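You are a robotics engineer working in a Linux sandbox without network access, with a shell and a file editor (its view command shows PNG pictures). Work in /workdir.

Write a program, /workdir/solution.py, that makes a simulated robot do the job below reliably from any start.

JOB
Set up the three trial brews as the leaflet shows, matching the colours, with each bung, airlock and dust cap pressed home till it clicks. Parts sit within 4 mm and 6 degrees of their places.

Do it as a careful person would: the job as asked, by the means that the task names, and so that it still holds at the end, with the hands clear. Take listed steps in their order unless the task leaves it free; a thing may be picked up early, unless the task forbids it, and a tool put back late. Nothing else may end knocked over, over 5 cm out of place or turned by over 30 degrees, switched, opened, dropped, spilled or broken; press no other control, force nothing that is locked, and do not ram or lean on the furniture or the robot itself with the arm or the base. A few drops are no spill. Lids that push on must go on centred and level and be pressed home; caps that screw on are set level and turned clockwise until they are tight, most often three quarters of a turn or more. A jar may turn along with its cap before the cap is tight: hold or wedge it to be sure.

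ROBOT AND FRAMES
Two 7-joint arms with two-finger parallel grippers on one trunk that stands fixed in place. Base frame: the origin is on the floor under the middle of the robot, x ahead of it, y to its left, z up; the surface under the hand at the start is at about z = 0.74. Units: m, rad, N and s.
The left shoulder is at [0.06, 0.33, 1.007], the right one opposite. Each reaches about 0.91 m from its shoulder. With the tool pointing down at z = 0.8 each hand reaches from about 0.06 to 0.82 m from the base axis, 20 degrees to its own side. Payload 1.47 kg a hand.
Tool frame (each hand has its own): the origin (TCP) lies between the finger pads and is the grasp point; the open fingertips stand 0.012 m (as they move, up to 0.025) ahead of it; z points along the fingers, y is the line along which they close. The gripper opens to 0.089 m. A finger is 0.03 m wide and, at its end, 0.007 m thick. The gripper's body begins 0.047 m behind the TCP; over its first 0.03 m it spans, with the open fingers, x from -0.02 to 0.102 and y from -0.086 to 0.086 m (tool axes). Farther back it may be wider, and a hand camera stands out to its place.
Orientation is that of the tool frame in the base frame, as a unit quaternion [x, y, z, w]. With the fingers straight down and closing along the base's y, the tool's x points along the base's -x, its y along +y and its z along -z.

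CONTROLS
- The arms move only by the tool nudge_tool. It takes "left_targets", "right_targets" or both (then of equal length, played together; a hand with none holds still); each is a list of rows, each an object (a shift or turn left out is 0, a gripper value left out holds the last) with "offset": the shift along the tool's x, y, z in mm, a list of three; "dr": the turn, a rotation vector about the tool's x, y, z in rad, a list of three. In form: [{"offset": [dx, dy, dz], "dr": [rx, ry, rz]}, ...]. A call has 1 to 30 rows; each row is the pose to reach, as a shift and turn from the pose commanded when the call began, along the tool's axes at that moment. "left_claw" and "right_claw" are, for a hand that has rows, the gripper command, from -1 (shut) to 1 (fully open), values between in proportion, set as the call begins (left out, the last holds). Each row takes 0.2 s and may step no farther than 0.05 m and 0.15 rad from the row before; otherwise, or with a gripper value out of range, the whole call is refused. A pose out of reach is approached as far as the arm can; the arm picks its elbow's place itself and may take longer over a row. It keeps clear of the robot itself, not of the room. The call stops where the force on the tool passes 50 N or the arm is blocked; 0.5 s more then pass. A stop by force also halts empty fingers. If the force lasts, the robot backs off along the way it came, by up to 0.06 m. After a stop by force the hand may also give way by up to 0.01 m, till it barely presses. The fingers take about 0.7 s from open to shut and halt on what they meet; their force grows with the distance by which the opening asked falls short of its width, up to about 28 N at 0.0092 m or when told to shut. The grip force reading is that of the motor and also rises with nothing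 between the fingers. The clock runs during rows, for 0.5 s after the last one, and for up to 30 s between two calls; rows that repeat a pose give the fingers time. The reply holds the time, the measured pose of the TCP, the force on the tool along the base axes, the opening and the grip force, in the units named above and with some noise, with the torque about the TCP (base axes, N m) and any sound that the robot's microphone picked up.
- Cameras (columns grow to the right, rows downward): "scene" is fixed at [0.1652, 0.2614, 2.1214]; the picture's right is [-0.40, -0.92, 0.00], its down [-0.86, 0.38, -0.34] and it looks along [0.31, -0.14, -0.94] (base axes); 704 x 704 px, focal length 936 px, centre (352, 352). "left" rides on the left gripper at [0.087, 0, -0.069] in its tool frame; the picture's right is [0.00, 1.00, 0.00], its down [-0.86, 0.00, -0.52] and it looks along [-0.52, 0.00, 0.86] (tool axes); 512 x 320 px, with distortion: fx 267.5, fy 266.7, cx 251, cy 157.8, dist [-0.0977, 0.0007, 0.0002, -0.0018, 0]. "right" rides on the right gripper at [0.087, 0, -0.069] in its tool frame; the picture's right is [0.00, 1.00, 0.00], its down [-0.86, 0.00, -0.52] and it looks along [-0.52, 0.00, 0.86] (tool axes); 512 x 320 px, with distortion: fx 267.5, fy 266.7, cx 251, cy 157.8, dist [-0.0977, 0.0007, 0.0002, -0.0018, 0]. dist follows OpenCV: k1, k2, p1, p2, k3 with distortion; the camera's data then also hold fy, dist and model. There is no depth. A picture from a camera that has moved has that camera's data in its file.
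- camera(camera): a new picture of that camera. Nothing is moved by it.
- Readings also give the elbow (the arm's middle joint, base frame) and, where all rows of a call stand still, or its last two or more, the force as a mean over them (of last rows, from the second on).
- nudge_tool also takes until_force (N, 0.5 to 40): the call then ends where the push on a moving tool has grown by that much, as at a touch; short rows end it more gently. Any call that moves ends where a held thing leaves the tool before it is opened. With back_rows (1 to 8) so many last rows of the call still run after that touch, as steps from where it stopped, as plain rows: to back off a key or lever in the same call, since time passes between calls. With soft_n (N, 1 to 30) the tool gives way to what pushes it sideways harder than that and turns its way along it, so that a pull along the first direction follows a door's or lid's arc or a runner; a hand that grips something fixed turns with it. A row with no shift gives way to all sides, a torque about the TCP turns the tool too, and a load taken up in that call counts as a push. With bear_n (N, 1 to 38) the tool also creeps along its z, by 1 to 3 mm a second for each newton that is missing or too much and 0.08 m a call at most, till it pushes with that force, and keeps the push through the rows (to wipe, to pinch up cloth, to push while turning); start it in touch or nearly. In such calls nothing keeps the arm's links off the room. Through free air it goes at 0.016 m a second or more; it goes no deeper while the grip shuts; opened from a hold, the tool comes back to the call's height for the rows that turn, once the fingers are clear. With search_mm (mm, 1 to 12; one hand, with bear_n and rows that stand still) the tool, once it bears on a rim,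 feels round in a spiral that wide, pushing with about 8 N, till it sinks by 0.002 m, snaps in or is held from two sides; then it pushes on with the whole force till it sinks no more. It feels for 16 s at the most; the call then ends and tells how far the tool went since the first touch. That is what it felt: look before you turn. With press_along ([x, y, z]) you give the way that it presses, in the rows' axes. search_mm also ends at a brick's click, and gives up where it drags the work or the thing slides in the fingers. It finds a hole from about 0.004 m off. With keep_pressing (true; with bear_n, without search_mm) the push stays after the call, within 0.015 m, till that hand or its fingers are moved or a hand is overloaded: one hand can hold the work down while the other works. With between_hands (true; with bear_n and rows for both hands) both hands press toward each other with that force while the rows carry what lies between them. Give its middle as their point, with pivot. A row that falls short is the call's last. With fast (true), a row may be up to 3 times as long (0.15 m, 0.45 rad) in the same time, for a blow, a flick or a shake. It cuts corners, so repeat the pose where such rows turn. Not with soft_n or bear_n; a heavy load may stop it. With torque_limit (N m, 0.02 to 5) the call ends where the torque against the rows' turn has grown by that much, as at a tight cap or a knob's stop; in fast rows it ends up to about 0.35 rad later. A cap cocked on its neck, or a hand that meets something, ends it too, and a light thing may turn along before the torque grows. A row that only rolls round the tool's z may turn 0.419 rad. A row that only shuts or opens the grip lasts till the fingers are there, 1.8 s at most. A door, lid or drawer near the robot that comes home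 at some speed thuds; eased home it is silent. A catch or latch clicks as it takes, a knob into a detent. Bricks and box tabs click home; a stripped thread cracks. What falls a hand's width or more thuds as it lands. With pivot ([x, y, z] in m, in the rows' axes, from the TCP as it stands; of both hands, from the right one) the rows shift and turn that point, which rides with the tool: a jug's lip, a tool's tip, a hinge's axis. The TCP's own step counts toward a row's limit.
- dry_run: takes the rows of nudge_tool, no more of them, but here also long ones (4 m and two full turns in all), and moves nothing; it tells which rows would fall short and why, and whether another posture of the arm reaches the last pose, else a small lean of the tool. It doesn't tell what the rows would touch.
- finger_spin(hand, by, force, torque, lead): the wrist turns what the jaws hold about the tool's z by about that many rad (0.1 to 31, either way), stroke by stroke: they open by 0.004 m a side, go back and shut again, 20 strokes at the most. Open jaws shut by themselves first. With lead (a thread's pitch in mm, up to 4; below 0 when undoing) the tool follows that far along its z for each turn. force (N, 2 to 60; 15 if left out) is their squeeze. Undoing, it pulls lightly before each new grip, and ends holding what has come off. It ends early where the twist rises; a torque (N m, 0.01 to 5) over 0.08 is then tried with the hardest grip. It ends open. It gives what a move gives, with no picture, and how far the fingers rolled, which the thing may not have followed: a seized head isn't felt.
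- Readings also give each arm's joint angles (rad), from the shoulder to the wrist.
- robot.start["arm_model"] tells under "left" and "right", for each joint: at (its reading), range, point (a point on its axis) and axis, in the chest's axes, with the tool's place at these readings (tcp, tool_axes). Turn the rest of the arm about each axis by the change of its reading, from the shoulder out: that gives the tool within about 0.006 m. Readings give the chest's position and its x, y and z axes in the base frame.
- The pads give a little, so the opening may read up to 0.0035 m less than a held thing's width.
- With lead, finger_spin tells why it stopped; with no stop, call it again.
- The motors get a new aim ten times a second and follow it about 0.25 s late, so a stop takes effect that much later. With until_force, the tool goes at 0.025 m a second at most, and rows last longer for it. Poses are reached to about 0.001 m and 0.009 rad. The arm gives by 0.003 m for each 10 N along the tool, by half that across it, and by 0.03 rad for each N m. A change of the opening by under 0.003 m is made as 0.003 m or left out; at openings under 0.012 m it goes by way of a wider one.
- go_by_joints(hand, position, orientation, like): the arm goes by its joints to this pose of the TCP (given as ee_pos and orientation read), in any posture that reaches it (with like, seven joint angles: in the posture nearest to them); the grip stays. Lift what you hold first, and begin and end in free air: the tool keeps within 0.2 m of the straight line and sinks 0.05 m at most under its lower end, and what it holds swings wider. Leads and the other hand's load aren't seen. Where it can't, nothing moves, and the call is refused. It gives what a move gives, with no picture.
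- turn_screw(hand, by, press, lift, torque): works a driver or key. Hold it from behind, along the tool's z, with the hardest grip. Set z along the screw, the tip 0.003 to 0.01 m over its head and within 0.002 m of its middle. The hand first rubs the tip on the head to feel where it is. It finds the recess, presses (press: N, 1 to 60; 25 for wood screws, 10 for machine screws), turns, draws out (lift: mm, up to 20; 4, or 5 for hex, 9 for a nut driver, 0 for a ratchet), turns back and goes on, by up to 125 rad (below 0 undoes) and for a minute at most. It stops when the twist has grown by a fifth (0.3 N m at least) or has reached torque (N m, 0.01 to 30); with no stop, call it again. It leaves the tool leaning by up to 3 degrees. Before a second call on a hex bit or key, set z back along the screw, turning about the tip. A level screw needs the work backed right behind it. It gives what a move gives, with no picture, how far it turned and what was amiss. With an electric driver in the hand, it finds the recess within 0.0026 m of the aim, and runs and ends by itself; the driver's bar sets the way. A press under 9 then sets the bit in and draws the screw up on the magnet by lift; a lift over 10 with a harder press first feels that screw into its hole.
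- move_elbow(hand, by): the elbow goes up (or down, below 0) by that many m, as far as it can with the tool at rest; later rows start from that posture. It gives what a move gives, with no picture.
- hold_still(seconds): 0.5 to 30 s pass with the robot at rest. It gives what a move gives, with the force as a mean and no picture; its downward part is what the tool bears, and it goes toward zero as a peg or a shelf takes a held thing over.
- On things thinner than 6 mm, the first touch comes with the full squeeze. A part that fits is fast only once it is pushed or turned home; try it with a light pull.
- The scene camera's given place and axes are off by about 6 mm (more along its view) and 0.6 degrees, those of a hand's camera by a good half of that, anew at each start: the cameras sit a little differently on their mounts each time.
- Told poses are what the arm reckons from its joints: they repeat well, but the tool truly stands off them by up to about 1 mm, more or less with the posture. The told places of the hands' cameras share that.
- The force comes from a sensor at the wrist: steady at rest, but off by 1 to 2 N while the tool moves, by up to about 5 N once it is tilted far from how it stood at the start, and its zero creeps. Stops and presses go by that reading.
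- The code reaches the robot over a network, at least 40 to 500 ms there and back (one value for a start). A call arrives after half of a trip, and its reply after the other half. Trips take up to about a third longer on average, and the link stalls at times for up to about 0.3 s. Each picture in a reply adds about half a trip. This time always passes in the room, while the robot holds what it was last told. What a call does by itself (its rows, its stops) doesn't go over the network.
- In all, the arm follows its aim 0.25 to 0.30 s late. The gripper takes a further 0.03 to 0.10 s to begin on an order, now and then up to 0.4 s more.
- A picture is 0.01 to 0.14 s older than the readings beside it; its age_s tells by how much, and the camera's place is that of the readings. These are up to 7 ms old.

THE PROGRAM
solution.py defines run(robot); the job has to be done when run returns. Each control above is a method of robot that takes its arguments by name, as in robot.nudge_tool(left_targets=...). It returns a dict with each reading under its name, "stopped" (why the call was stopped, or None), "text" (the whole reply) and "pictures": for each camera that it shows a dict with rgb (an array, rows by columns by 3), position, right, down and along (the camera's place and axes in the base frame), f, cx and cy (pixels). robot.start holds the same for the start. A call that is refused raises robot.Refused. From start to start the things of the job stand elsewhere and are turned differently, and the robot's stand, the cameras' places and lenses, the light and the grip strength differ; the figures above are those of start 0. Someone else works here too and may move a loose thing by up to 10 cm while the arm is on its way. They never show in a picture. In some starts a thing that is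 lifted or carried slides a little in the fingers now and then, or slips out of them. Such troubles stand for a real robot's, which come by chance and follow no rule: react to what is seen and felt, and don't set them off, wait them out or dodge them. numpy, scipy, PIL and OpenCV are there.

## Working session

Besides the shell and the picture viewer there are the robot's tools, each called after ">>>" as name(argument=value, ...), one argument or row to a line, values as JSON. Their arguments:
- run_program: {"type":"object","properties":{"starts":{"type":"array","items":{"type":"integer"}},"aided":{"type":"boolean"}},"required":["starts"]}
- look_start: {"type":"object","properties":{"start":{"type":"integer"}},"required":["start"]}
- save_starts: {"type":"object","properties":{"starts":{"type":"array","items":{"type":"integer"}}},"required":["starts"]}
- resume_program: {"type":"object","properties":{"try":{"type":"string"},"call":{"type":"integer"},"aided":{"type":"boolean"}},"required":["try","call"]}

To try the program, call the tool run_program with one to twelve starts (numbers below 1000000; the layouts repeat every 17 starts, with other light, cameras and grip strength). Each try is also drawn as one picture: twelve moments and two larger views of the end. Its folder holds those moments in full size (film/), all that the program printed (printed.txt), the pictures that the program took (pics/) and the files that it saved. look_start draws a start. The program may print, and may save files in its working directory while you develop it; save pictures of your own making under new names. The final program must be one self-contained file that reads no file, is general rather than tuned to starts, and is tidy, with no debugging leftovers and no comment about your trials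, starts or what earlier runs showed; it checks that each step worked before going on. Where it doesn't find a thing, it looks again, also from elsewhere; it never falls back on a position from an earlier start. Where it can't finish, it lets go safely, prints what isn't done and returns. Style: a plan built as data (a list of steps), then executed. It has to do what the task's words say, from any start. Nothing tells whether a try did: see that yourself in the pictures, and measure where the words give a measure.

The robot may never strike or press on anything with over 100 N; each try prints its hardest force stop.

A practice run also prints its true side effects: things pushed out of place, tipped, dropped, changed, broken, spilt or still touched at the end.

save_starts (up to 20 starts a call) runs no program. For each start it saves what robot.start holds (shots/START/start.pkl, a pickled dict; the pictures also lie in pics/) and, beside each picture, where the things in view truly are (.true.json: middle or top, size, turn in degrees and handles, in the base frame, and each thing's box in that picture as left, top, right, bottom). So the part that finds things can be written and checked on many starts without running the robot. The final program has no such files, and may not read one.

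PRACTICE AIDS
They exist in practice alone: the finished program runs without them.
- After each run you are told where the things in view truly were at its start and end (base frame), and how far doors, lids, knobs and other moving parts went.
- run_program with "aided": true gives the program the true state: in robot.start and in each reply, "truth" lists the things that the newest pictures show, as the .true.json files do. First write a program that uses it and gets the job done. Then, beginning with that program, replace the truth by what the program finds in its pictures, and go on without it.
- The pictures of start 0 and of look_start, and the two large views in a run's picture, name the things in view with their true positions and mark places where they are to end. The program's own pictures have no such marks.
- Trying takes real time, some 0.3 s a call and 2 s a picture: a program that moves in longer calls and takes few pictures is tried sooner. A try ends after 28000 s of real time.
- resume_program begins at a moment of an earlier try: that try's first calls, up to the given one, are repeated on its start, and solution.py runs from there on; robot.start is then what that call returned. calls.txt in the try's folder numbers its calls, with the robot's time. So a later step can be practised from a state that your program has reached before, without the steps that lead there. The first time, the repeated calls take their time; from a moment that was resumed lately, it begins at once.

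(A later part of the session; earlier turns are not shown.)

>>> run_program(
  starts=[204,205,206,207,208,209,210,211,212,213,214,215],
)

```text
start 204: the program ran to its end; ended at 1270 s after 757 calls; force stops 0; side effects: none; picture: runs/038_start204/film.png
truly, at the start (base frame, m): bottle holder middle [0.663, -0.006, 0.76], turned 9.0 degrees; trial bottle middle [0.757, 0.4, 0.817], turned -141.0 degrees; trial bottle middle [0.722, 0.251, 0.817], turned 59.0 degrees; trial bottle middle [0.463, 0.372, 0.769], turned 110.0 degrees; bored bung middle [0.761, -0.127, 0.754], turned -54.0 degrees; airlock middle [0.729, -0.202, 0.788], turned 81.0 degrees; dust cap middle [0.616, -0.339, 0.756], turned 104.0 degrees; bored bung middle [0.587, -0.123, 0.755], turned 179.0 degrees; airlock middle [0.844, -0.195, 0.754], turned -177.0 degrees; dust cap middle [0.673, -0.332, 0.756], turned -90.0 degrees; bored bung middle [0.55, -0.276, 0.755], turned -81.0 degrees; airlock middle [0.695, -0.258, 0.765], turned -138.0 degrees; dust cap middle [0.673, -0.188, 0.756], turned -90.0 degrees; airlock board middle [0.678, -0.26, 0.756], turned -90.0 degrees; bottle board middle [0.689, 0.339, 0.745], turned -75.0 degrees; gingham napkin middle [0.676, -0.568, 0.761], its own corners [[0.641, -0.517, 0.74], [0.587, -0.589, 0.74], [0.786, -0.666, 0.74], [0.747, -0.499, 0.74]], 32% lying open
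truly, at the end (base frame, m): bottle holder middle [0.664, -0.006, 0.76], turned 9.0 degrees; trial bottle middle [0.576, -0.02, 0.821], turned 158.0 degrees; trial bottle middle [0.664, -0.006, 0.821], turned 44.0 degrees; trial bottle middle [0.754, 0.008, 0.821], turned -168.0 degrees; bored bung middle [0.576, -0.02, 0.889], turned -26.0 degrees; airlock middle [0.576, -0.02, 0.919], turned 62.0 degrees; dust cap middle [0.576, -0.02, 0.954], turned 149.0 degrees; bored bung middle [0.664, -0.006, 0.889], turned 107.0 degrees; airlock middle [0.664, -0.006, 0.919], turned 93.0 degrees; dust cap middle [0.664, -0.006, 0.954], turned -105.0 degrees; bored bung middle [0.754, 0.008, 0.889], turned 108.0 degrees; airlock middle [0.754, 0.008, 0.919], turned 135.0 degrees; dust cap middle [0.754, 0.008, 0.954], turned -60.0 degrees

start 205: the program ran to its end; ended at 945 s after 723 calls; force stops 0; side effects: none; picture: runs/038_start205/film.png
truly, at the start (base frame, m): bottle holder middle [0.67, 0.103, 0.76], turned 178.0 degrees; trial bottle middle [0.698, 0.479, 0.817], turned -75.0 degrees; trial bottle middle [0.606, 0.203, 0.784], turned 55.0 degrees; trial bottle middle [0.598, 0.594, 0.769], turned -6.0 degrees; bored bung middle [0.59, -0.237, 0.764], turned -10.0 degrees; airlock middle [0.584, -0.088, 0.762], turned 131.0 degrees; dust cap middle [0.794, -0.224, 0.753], turned 157.0 degrees; bored bung middle [0.579, -0.153, 0.764], turned -54.0 degrees; airlock middle [0.683, -0.229, 0.764], turned 87.0 degrees; dust cap middle [0.661, -0.264, 0.756], turned 79.0 degrees; bored bung middle [0.713, -0.173, 0.764], turned 112.0 degrees; airlock middle [0.713, -0.325, 0.765], turned 16.0 degrees; dust cap middle [0.65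, -0.106, 0.756], turned -93.0 degrees; airlock board middle [0.674, -0.215, 0.756], turned -92.0 degrees; bottle board middle [0.637, 0.387, 0.745], turned -95.0 degrees; gingham napkin middle [0.676, -0.518, 0.761], its own corners [[0.641, -0.467, 0.74], [0.587, -0.539, 0.74], [0.786, -0.616, 0.74], [0.747, -0.449, 0.74]], 32% lying open
truly, at the end (base frame, m): bottle holder middle [0.67, 0.103, 0.76], turned 178.0 degrees; trial bottle middle [0.76, 0.101, 0.821], turned -120.0 degrees; trial bottle middle [0.67, 0.104, 0.821], turned 103.0 degrees; trial bottle middle [0.58, 0.107, 0.821], turned 13.0 degrees; bored bung middle [0.76, 0.101, 0.889], turned 20.0 degrees; airlock middle [0.76, 0.101, 0.919], turned -124.0 degrees; dust cap middle [0.76, 0.101, 0.954], turned 137.0 degrees; bored bung middle [0.67, 0.104, 0.889], turned -23.0 degrees; airlock middle [0.67, 0.104, 0.919], turned 56.0 degrees; dust cap middle [0.67, 0.104, 0.954], turned 169.0 degrees; bored bung middle [0.58, 0.107, 0.889], turned 139.0 degrees; airlock middle [0.58, 0.107, 0.919], turned -50.0 degrees; dust cap middle [0.58, 0.107, 0.954], turned 18.0 degrees
Setback in trying to seat the yellow bottle: there is no way to look at the yellow dot
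Setback in trying to seat the red dust cap: the red dust cap is no longer where it was

start 206: the program ran to its end; ended at 976 s after 693 calls; force stops 0; side effects: none; picture: runs/038_start206/film.png
truly, at the start (base frame, m): bottle holder middle [0.58, 0.042, 0.76], turned -155.0 degrees; trial bottle middle [0.682, 0.326, 0.817], turned -102.0 degrees; trial bottle middle [0.825, 0.211, 0.769], turned 98.0 degrees; trial bottle middle [0.569, 0.485, 0.769], turned -180.0 degrees; bored bung middle [0.666, -0.391, 0.764], turned -92.0 degrees; airlock middle [0.764, -0.09, 0.755], turned 88.0 degrees; dust cap middle [0.673, -0.322, 0.756], turned -92.0 degrees; bored bung middle [0.545, -0.254, 0.754], turned -112.0 degrees; airlock middle [0.699, -0.455, 0.759], turned -152.0 degrees; dust cap middle [0.65, -0.216, 0.756], turned 48.0 degrees; bored bung middle [0.619, -0.302, 0.764], turned -82.0 degrees; airlock middle [0.838, -0.285, 0.755], turned -12.0 degrees; dust cap middle [0.714, -0.258, 0.756], turned -2.0 degrees; bottle board middle [0.623, 0.293, 0.745], turned -87.0 degrees; gingham napkin middle [0.676, -0.618, 0.761], its own corners [[0.641, -0.567, 0.74], [0.587, -0.639, 0.74], [0.786, -0.716, 0.74], [0.747, -0.549, 0.74]], 32% lying open
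truly, at the end (base frame, m): bottle holder middle [0.58, 0.043, 0.76], turned -155.0 degrees; trial bottle middle [0.662, 0.082, 0.821], turned -132.0 degrees; trial bottle middle [0.579, 0.043, 0.821], turned 140.0 degrees; trial bottle middle [0.5, 0.004, 0.821], turned -164.0 degrees; bored bung middle [0.662, 0.082, 0.889], turned 29.0 degrees; airlock middle [0.662, 0.082, 0.919], turned 10.0 degrees; dust cap middle [0.662, 0.082, 0.954], turned -93.0 degrees; bored bung middle [0.579, 0.043, 0.889], turned -82.0 degrees; airlock middle [0.579, 0.043, 0.919], turned -133.0 degrees; dust cap middle [0.579, 0.043, 0.954], turned 32.0 degrees; bored bung middle [0.5, 0.004, 0.889], turned -52.0 degrees; airlock middle [0.5, 0.005, 0.919], turned 70.0 degrees; dust cap middle [0.5, 0.005, 0.954], turned 28.0 degrees
Setback in trying to seat the blue airlock: the blue airlock is no longer where it was

start 207: the program ran to its end; ended at 854 s after 644 calls; force stops 0; side effects: none; picture: runs/038_start207/film.png
truly, at the start (base frame, m): bottle holder middle [0.674, -0.069, 0.76], turned -96.0 degrees; trial bottle middle [0.7, 0.326, 0.817], turned 81.0 degrees; trial bottle middle [0.69, 0.09, 0.801], turned 174.0 degrees; trial bottle middle [0.625, 0.239, 0.817], turned -14.0 degrees; bored bung middle [0.591, -0.447, 0.755], turned -98.0 degrees; airlock middle [0.899, -0.271, 0.754], turned -179.0 degrees; dust cap middle [0.709, -0.345, 0.756], turned -136.0 degrees; bored bung middle [0.62, -0.292, 0.764], turned 134.0 degrees; airlock middle [0.803, -0.36, 0.788], turned -90.0 degrees; dust cap middle [0.73, -0.416, 0.756], turned -24.0 degrees; bored bung middle [0.664, -0.403, 0.764], turned -85.0 degrees; airlock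 middle [0.769, -0.498, 0.758], turned -32.0 degrees; dust cap middle [0.733, -0.267, 0.756], turned -113.0 degrees; bottle board middle [0.668, 0.258, 0.745], turned -89.0 degrees
truly, at the end (base frame, m): bottle holder middle [0.675, -0.07, 0.76], turned -96.0 degrees; trial bottle middle [0.685, 0.02, 0.821], turned 51.0 degrees; trial bottle middle [0.675, -0.07, 0.821], turned -180.0 degrees; trial bottle middle [0.665, -0.158, 0.821], turned -58.0 degrees; bored bung middle [0.685, 0.02, 0.889], turned 24.0 degrees; airlock middle [0.685, 0.02, 0.919], turned -41.0 degrees; dust cap middle [0.685, 0.02, 0.954], turned -136.0 degrees; bored bung middle [0.675, -0.07, 0.889], turned 152.0 degrees; airlock middle [0.675, -0.07, 0.919], turned -58.0 degrees; dust cap middle [0.675, -0.07, 0.954], turned 73.0 degrees; bored bung middle [0.665, -0.158, 0.889], turned -85.0 degrees; airlock middle [0.665, -0.158, 0.919], turned -46.0 degrees; dust cap middle [0.665, -0.158, 0.954], turned -113.0 degrees

start 208: the program ran to its end; ended at 884 s after 684 calls; force stops 0; side effects: none; picture: runs/038_start208/film.png
truly, at the start (base frame, m): bottle holder middle [0.521, 0.057, 0.76], turned -7.0 degrees; trial bottle middle [0.593, 0.579, 0.769], turned 1.0 degrees; trial bottle middle [0.554, 0.303, 0.817], turned 102.0 degrees; trial bottle middle [0.616, 0.404, 0.817], turned -19.0 degrees; bored bung middle [0.458, -0.219, 0.764], turned -122.0 degrees; airlock middle [0.679, -0.173, 0.788], turned -118.0 degrees; dust cap middle [0.585, -0.216, 0.756], turned 19.0 degrees; bored bung middle [0.546, -0.103, 0.764], turned -118.0 degrees; airlock middle [0.646, -0.237, 0.788], turned -118.0 degrees; dust cap middle [0.548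, -0.281, 0.756], turned -21.0 degrees; bored bung middle [0.47, -0.144, 0.754], turned -165.0 degrees; airlock middle [0.707, -0.335, 0.755], turned 144.0 degrees; dust cap middle [0.641, -0.103, 0.754], turned -102.0 degrees; airlock board middle [0.579, -0.202, 0.756], turned -118.0 degrees; bottle board middle [0.565, 0.39, 0.745], turned -90.0 degrees
truly, at the end (base frame, m): bottle holder middle [0.521, 0.058, 0.76], turned -7.0 degrees; trial bottle middle [0.432, 0.068, 0.821], turned -6.0 degrees; trial bottle middle [0.522, 0.057, 0.821], turned 56.0 degrees; trial bottle middle [0.611, 0.047, 0.821], turned -34.0 degrees; bored bung middle [0.432, 0.068, 0.889], turned -78.0 degrees; airlock middle [0.432, 0.068, 0.919], turned -102.0 degrees; dust cap middle [0.432, 0.068, 0.954], turned 79.0 degrees; bored bung middle [0.522, 0.057, 0.889], turned -104.0 degrees; airlock middle [0.522, 0.058, 0.919], turned -74.0 degrees; dust cap middle [0.522, 0.058, 0.954], turned 38.0 degrees; bored bung middle [0.611, 0.047, 0.889], turned 78.0 degrees; airlock middle [0.611, 0.047, 0.919], turned 152.0 degrees; dust cap middle [0.611, 0.047, 0.954], turned -107.0 degrees
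Setback in trying to seat the red bung: the red bung slipped out of the fingers

start 209: the program ran to its end; ended at 1059 s after 766 calls; force stops 2, the hardest at 93 N; side effects: none; picture: runs/038_start209/film.png
truly, at the start (base frame, m): bottle holder middle [0.617, -0.102, 0.76], turned 103.0 degrees; trial bottle middle [0.599, 0.279, 0.817], turned 8.0 degrees; trial bottle middle [0.578, 0.115, 0.817], turned -165.0 degrees; trial bottle middle [0.473, 0.238, 0.817], turned 174.0 degrees; bored bung middle [0.473, -0.487, 0.764], turned -119.0 degrees; airlock middle [0.723, -0.335, 0.755], turned -3.0 degrees; dust cap middle [0.571, -0.395, 0.756], turned -91.0 degrees; bored bung middle [0.468, -0.313, 0.764], turned 36.0 degrees; airlock middle [0.651, -0.397, 0.788], turned -91.0 degrees; dust cap middle [0.538, -0.483, 0.756], turned -134.0 degrees; bored bung middle [0.514, -0.378, 0.764], turned 149.0 degrees; airlock middle [0.646, -0.538, 0.755], turned -84.0 degrees; dust cap middle [0.575, -0.291, 0.756], turned 97.0 degrees; bottle board middle [0.545, 0.191, 0.745], turned -97.0 degrees; gingham napkin middle [0.576, -0.718, 0.761], its own corners [[0.541, -0.667, 0.74], [0.487, -0.739, 0.74], [0.686, -0.816, 0.74], [0.647, -0.649, 0.74]], 32% lying open
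truly, at the end (base frame, m): bottle holder middle [0.595, -0.224, 0.76], turned 133.0 degrees; trial bottle middle [0.657, -0.289, 0.821], turned 36.0 degrees; trial bottle middle [0.595, -0.223, 0.821], turned -166.0 degrees; trial bottle middle [0.532, -0.158, 0.821], turned -161.0 degrees; bored bung middle [0.657, -0.289, 0.889], turned -29.0 degrees; airlock middle [0.657, -0.289, 0.919], turned 33.0 degrees; dust cap middle [0.657, -0.289, 0.954], turned -77.0 degrees; bored bung middle [0.595, -0.223, 0.889], turned 82.0 degrees; airlock middle [0.595, -0.223, 0.919], turned -85.0 degrees; dust cap middle [0.595, -0.223, 0.954], turned -88.0 degrees; bored bung middle [0.532, -0.158, 0.889], turned -154.0 degrees; airlock middle [0.532, -0.158, 0.919], turned 82.0 degrees; dust cap middle [0.532, -0.158, 0.954], turned 134.0 degrees
Setback in trying to seat the red airlock: the hand was stopped (stopped in row 3 (left hand): the force on the tool passed its limit at 93 N (the readings are from after the stop); the commanded pose is now the measured one)

start 210: the program ran to its end; ended at 1228 s after 931 calls; force stops 0; side effects: none; picture: runs/038_start210/film.png
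truly, at the start (base frame, m): bottle holder middle [0.497, 0.052, 0.76], turned -139.0 degrees; trial bottle middle [0.697, 0.32, 0.817], turned 24.0 degrees; trial bottle middle [0.551, 0.251, 0.817], turned -94.0 degrees; trial bottle middle [0.436, 0.383, 0.769], turned -101.0 degrees; bored bung middle [0.529, -0.359, 0.764], turned 12.0 degrees; airlock middle [0.695, -0.198, 0.788], turned -87.0 degrees; dust cap middle [0.606, -0.271, 0.756], turned -120.0 degrees; bored bung middle [0.521, -0.177, 0.764], turned -175.0 degrees; airlock middle [0.751, -0.267, 0.775], turned -70.0 degrees; dust cap middle [0.623, -0.346, 0.756], turned -87.0 degrees; bored bung middle [0.69, -0.133, 0.755], turned 3.0 degrees; airlock middle [0.703, -0.341, 0.788], turned -87.0 degrees; dust cap middle [0.596, -0.169, 0.756], turned -92.0 degrees; airlock board middle [0.624, -0.274, 0.756], turned -87.0 degrees
truly, at the end (base frame, m): bottle holder middle [0.497, 0.052, 0.76], turned -139.0 degrees; trial bottle middle [0.565, 0.111, 0.821], turned 25.0 degrees; trial bottle middle [0.497, 0.053, 0.821], turned -124.0 degrees; trial bottle middle [0.429, -0.007, 0.821], turned 154.0 degrees; bored bung middle [0.565, 0.111, 0.889], turned 42.0 degrees; airlock middle [0.565, 0.111, 0.919], turned -54.0 degrees; dust cap middle [0.565, 0.111, 0.954], turned -60.0 degrees; bored bung middle [0.497, 0.053, 0.889], turned -174.0 degrees; airlock middle [0.497, 0.053, 0.919], turned 68.0 degrees; dust cap middle [0.497, 0.053, 0.954], turned -27.0 degrees; bored bung middle [0.425, -0.004, 0.897], turned 79.0 degrees; airlock middle [0.703, -0.341, 0.788], turned -87.0 degrees; dust cap middle [0.596, -0.169, 0.756], turned -92.0 degrees
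Setback in trying to seat the blue bottle: there is no way to look at the blue bottle
Setback in trying to seat the blue bung: the blue bung has not clicked
Setback in trying to seat the blue bung: the blue bung has not clicked
Setback in trying to seat the blue bung: the blue bung has not clicked
Setback in trying to seat the blue bung: the blue bung has not clicked
Setback in trying to seat the blue bung: the blue bung has not clicked
Setback in trying to seat the blue bung: the blue bung has not clicked
Setback in trying to seat the blue bung: the blue bung has not clicked
Setback in trying to seat the blue bung: the blue bung has not clicked
Not done: seat the blue bung; the blue bung has not clicked
Not done: seat the blue airlock
Not done: seat the blue dust cap
Not done: check the blue brew

start 211: the program ran to its end; ended at 803 s after 610 calls; force stops 0; side effects: none; picture: runs/038_start211/film.png
truly, at the start (base frame, m): bottle holder middle [0.542, 0.01, 0.76], turned -61.0 degrees; trial bottle middle [0.614, 0.326, 0.817], turned 99.0 degrees; trial bottle middle [0.485, 0.231, 0.817], turned -33.0 degrees; trial bottle middle [0.444, 0.511, 0.769], turned 15.0 degrees; bored bung middle [0.488, -0.366, 0.764], turned -80.0 degrees; airlock middle [0.741, -0.198, 0.755], turned -177.0 degrees; dust cap middle [0.566, -0.28, 0.756], turned 144.0 degrees; bored bung middle [0.464, -0.224, 0.764], turned -80.0 degrees; airlock middle [0.72, -0.307, 0.754], turned -171.0 degrees; dust cap middle [0.589, -0.376, 0.756], turned 97.0 degrees; bored bung middle [0.504, -0.298, 0.764], turned -163.0 degrees; airlock middle [0.692, -0.427, 0.754], turned 102.0 degrees; dust cap middle [0.511, -0.199, 0.756], turned -154.0 degrees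; airlock board middle [0.55, -0.283, 0.756], turned -80.0 degrees; bottle board middle [0.52, 0.328, 0.745], turned -73.0 degrees
truly, at the end (base frame, m): bottle holder middle [0.542, 0.01, 0.76], turned -61.0 degrees; trial bottle middle [0.499, 0.089, 0.821], turned 55.0 degrees; trial bottle middle [0.543, 0.011, 0.821], turned -52.0 degrees; trial bottle middle [0.586, -0.069, 0.821], turned -39.0 degrees; bored bung middle [0.499, 0.089, 0.889], turned -51.0 degrees; airlock middle [0.499, 0.089, 0.919], turned -168.0 degrees; dust cap middle [0.499, 0.089, 0.954], turned -172.0 degrees; bored bung middle [0.543, 0.011, 0.889], turned -55.0 degrees; airlock middle [0.543, 0.011, 0.919], turned 45.0 degrees; dust cap middle [0.543, 0.011, 0.954], turned 134.0 degrees; bored bung middle [0.586, -0.069, 0.889], turned -155.0 degrees; airlock middle [0.586, -0.069, 0.919], turned 135.0 degrees; dust cap middle [0.586, -0.069, 0.954], turned -124.0 degrees

start 212: the program ran to its end; ended at 1090 s after 691 calls; force stops 0; side effects: none; picture: runs/038_start212/film.png
truly, at the start (base frame, m): bottle holder middle [0.612, 0.065, 0.76], turned -158.0 degrees; trial bottle middle [0.459, 0.327, 0.769], turned -90.0 degrees; trial bottle middle [0.696, 0.245, 0.817], turned 71.0 degrees; trial bottle middle [0.64, 0.544, 0.769], turned 4.0 degrees; bored bung middle [0.549, -0.313, 0.755], turned -88.0 degrees; airlock middle [0.775, -0.161, 0.788], turned -84.0 degrees; dust cap middle [0.617, -0.275, 0.756], turned 172.0 degrees; bored bung middle [0.517, -0.18, 0.754], turned -87.0 degrees; airlock middle [0.836, -0.224, 0.754], turned 4.0 degrees; dust cap middle [0.656, -0.358, 0.756], turned -137.0 degrees; bored bung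 middle [0.542, -0.244, 0.755], turned -91.0 degrees; airlock middle [0.835, -0.308, 0.754], turned 177.0 degrees; dust cap middle [0.676, -0.187, 0.756], turned -94.0 degrees; bottle board middle [0.668, 0.34, 0.745], turned -90.0 degrees; airlock board middle [0.676, -0.259, 0.756], turned -94.0 degrees
truly, at the end (base frame, m): bottle holder middle [0.612, 0.066, 0.76], turned -158.0 degrees; trial bottle middle [0.696, 0.1, 0.821], turned 81.0 degrees; trial bottle middle [0.613, 0.067, 0.821], turned 56.0 degrees; trial bottle middle [0.528, 0.032, 0.821], turned 33.0 degrees; bored bung middle [0.696, 0.1, 0.889], turned -178.0 degrees; airlock middle [0.696, 0.1, 0.919], turned -85.0 degrees; dust cap middle [0.696, 0.1, 0.954], turned 127.0 degrees; bored bung middle [0.613, 0.067, 0.889], turned -57.0 degrees; airlock middle [0.613, 0.067, 0.919], turned 120.0 degrees; dust cap middle [0.613, 0.067, 0.954], turned -122.0 degrees; bored bung middle [0.528, 0.032, 0.889], turned -115.0 degrees; airlock middle [0.528, 0.032, 0.919], turned 134.0 degrees; dust cap middle [0.528, 0.032, 0.954], turned -51.0 degrees

start 213: the program ran to its end; ended at 1018 s after 755 calls; force stops 0; side effects: none; picture: runs/038_start213/film.png
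truly, at the start (base frame, m): bottle holder middle [0.65, -0.061, 0.76], turned -159.0 degrees; trial bottle middle [0.72, 0.212, 0.817], turned 35.0 degrees; trial bottle middle [0.582, 0.129, 0.817], turned 17.0 degrees; trial bottle middle [0.629, 0.291, 0.817], turned 166.0 degrees; bored bung middle [0.613, -0.347, 0.764], turned 51.0 degrees; airlock middle [0.819, -0.268, 0.755], turned 1.0 degrees; dust cap middle [0.672, -0.36, 0.756], turned -90.0 degrees; bored bung middle [0.574, -0.274, 0.764], turned -157.0 degrees; airlock middle [0.609, -0.45, 0.765], turned -4.0 degrees; dust cap middle [0.673, -0.449, 0.756], turned -110.0 degrees; bored bung middle [0.556, -0.409, 0.754], turned 91.0 degrees; airlock middle [0.816, -0.429, 0.755], turned -1.0 degrees; dust cap middle [0.654, -0.258, 0.756], turned -76.0 degrees; bottle board middle [0.681, 0.196, 0.745], turned -107.0 degrees
truly, at the end (base frame, m): bottle holder middle [0.651, -0.061, 0.76], turned -159.0 degrees; trial bottle middle [0.734, -0.029, 0.821], turned 22.0 degrees; trial bottle middle [0.651, -0.06, 0.821], turned 16.0 degrees; trial bottle middle [0.567, -0.092, 0.821], turned 121.0 degrees; bored bung middle [0.734, -0.029, 0.889], turned 153.0 degrees; airlock middle [0.734, -0.029, 0.919], turned 37.0 degrees; dust cap middle [0.734, -0.029, 0.954], turned -16.0 degrees; bored bung middle [0.652, -0.06, 0.889], turned -128.0 degrees; airlock middle [0.652, -0.06, 0.919], turned -63.0 degrees; dust cap middle [0.652, -0.06, 0.954], turned -46.0 degrees; bored bung middle [0.567, -0.092, 0.889], turned 121.0 degrees; airlock middle [0.567, -0.092, 0.919], turned 106.0 degrees; dust cap middle [0.567, -0.092, 0.954], turned -76.0 degrees
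Setback in trying to seat the red bung: the red bung slipped out of the fingers

start 214: the program ran to its end; ended at 979 s after 627 calls; force stops 0; side effects: none; picture: runs/038_start214/film.png
truly, at the start (base frame, m): bottle holder middle [0.554, -0.097, 0.76], turned -43.0 degrees; trial bottle middle [0.704, 0.166, 0.817], turned 92.0 degrees; trial bottle middle [0.553, 0.119, 0.817], turned 160.0 degrees; trial bottle middle [0.58, 0.22, 0.817], turned 76.0 degrees; bored bung middle [0.543, -0.511, 0.764], turned 27.0 degrees; airlock middle [0.455, -0.41, 0.755], turned -38.0 degrees; dust cap middle [0.639, -0.356, 0.756], turned 96.0 degrees; bored bung middle [0.571, -0.367, 0.764], turned 3.0 degrees; airlock middle [0.703, -0.41, 0.788], turned -90.0 degrees; dust cap middle [0.653, -0.487, 0.756], turned 171.0 degrees; bored bung middle [0.562, -0.438, 0.764], turned 6.0 degrees; airlock middle [0.773, -0.48, 0.755], turned 0.0 degrees; dust cap middle [0.636, -0.294, 0.754], turned -144.0 degrees; airlock board middle [0.628, -0.41, 0.756], turned -90.0 degrees; bottle board middle [0.633, 0.207, 0.745], turned -83.0 degrees; gingham napkin middle [0.626, -0.718, 0.761], its own corners [[0.591, -0.667, 0.74], [0.537, -0.739, 0.74], [0.736, -0.816, 0.74], [0.697, -0.649, 0.74]], 32% lying open
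truly, at the end (base frame, m): bottle holder middle [0.554, -0.097, 0.76], turned -43.0 degrees; trial bottle middle [0.488, -0.036, 0.821], turned 77.0 degrees; trial bottle middle [0.555, -0.098, 0.821], turned 116.0 degrees; trial bottle middle [0.62, -0.159, 0.821], turned 60.0 degrees; bored bung middle [0.488, -0.036, 0.889], turned 100.0 degrees; airlock middle [0.488, -0.036, 0.919], turned 9.0 degrees; dust cap middle [0.488, -0.036, 0.954], turned 141.0 degrees; bored bung middle [0.555, -0.098, 0.889], turned 22.0 degrees; airlock middle [0.555, -0.098, 0.919], turned -60.0 degrees; dust cap middle [0.555, -0.098, 0.954], turned -164.0 degrees; bored bung middle [0.62, -0.159, 0.889], turned 50.0 degrees; airlock middle [0.62, -0.159, 0.919], turned 59.0 degrees; dust cap middle [0.62, -0.159, 0.954], turned -137.0 degrees

start 215: the program ran to its end; ended at 842 s after 634 calls; force stops 0; side effects: none; picture: runs/038_start215/film.png
truly, at the start (base frame, m): bottle holder middle [0.591, -0.053, 0.76], turned 177.0 degrees; trial bottle middle [0.591, 0.197, 0.817], turned -82.0 degrees; trial bottle middle [0.646, 0.023, 0.797], turned 154.0 degrees; trial bottle middle [0.5, 0.201, 0.817], turned 142.0 degrees; bored bung middle [0.476, -0.464, 0.764], turned -101.0 degrees; airlock middle [0.557, -0.312, 0.765], turned 82.0 degrees; dust cap middle [0.484, -0.349, 0.756], turned -79.0 degrees; bored bung middle [0.42, -0.518, 0.754], turned 124.0 degrees; airlock middle [0.616, -0.498, 0.765], turned -153.0 degrees; dust cap middle [0.56, -0.511, 0.756], turned 54.0 degrees; bored bung middle [0.603, -0.427, 0.764], turned 117.0 degrees; airlock middle [0.71, -0.527, 0.755], turned -36.0 degrees; dust cap middle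 [0.535, -0.422, 0.756], turned -122.0 degrees; airlock board middle [0.578, -0.41, 0.756], turned -90.0 degrees; bottle board middle [0.542, 0.19, 0.745], turned -82.0 degrees; gingham napkin middle [0.576, -0.718, 0.761], its own corners [[0.541, -0.667, 0.74], [0.487, -0.739, 0.74], [0.686, -0.816, 0.74], [0.647, -0.649, 0.74]], 32% lying open
truly, at the end (base frame, m): bottle holder middle [0.592, -0.053, 0.76], turned 177.0 degrees; trial bottle middle [0.683, -0.057, 0.821], turned -82.0 degrees; trial bottle middle [0.591, -0.053, 0.821], turned -172.0 degrees; trial bottle middle [0.502, -0.048, 0.821], turned 127.0 degrees; airlock middle [0.683, -0.057, 0.919], turned -75.0 degrees; dust cap middle [0.683, -0.057, 0.954], turned -94.0 degrees; bored bung middle [0.591, -0.053, 0.889], turned 21.0 degrees; airlock middle [0.591, -0.053, 0.919], turned -75.0 degrees; dust cap middle [0.591, -0.053, 0.954], turned 83.0 degrees; bored bung middle [0.502, -0.048, 0.889], turned 161.0 degrees; airlock middle [0.502, -0.048, 0.919], turned 53.0 degrees; dust cap middle [0.502, -0.048, 0.954], turned -85.0 degrees
Setback in trying to seat the blue dust cap: the blue dust cap is no longer where it was
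```

```bash
cd /workdir; ls runs/038_start209 runs/038_start209/film; ls runs/038_start209/pics | wc -l; grep -n -i "stop" runs/038_start209/calls.txt | head -20; head -5 runs/038_start209/calls.txt | cut -c1-300
```

```text
runs/038_start209:
calls.txt
film
film.png
pics
printed.txt
solution.py

runs/038_start209/film:
00_0s.png
01_35s.png
02_98s.png
03_122s.png
04_176s.png
05_247s.png
06_346s.png
07_476s.png
08_663s.png
09_778s.png
10_911s.png
11_1059s.png
280
1 1.1 s nudge_tool
2 3.4 s go_by_joints
3 5.6 s go_by_joints
4 8.5 s go_by_joints
5 9.6 s hold_still
```

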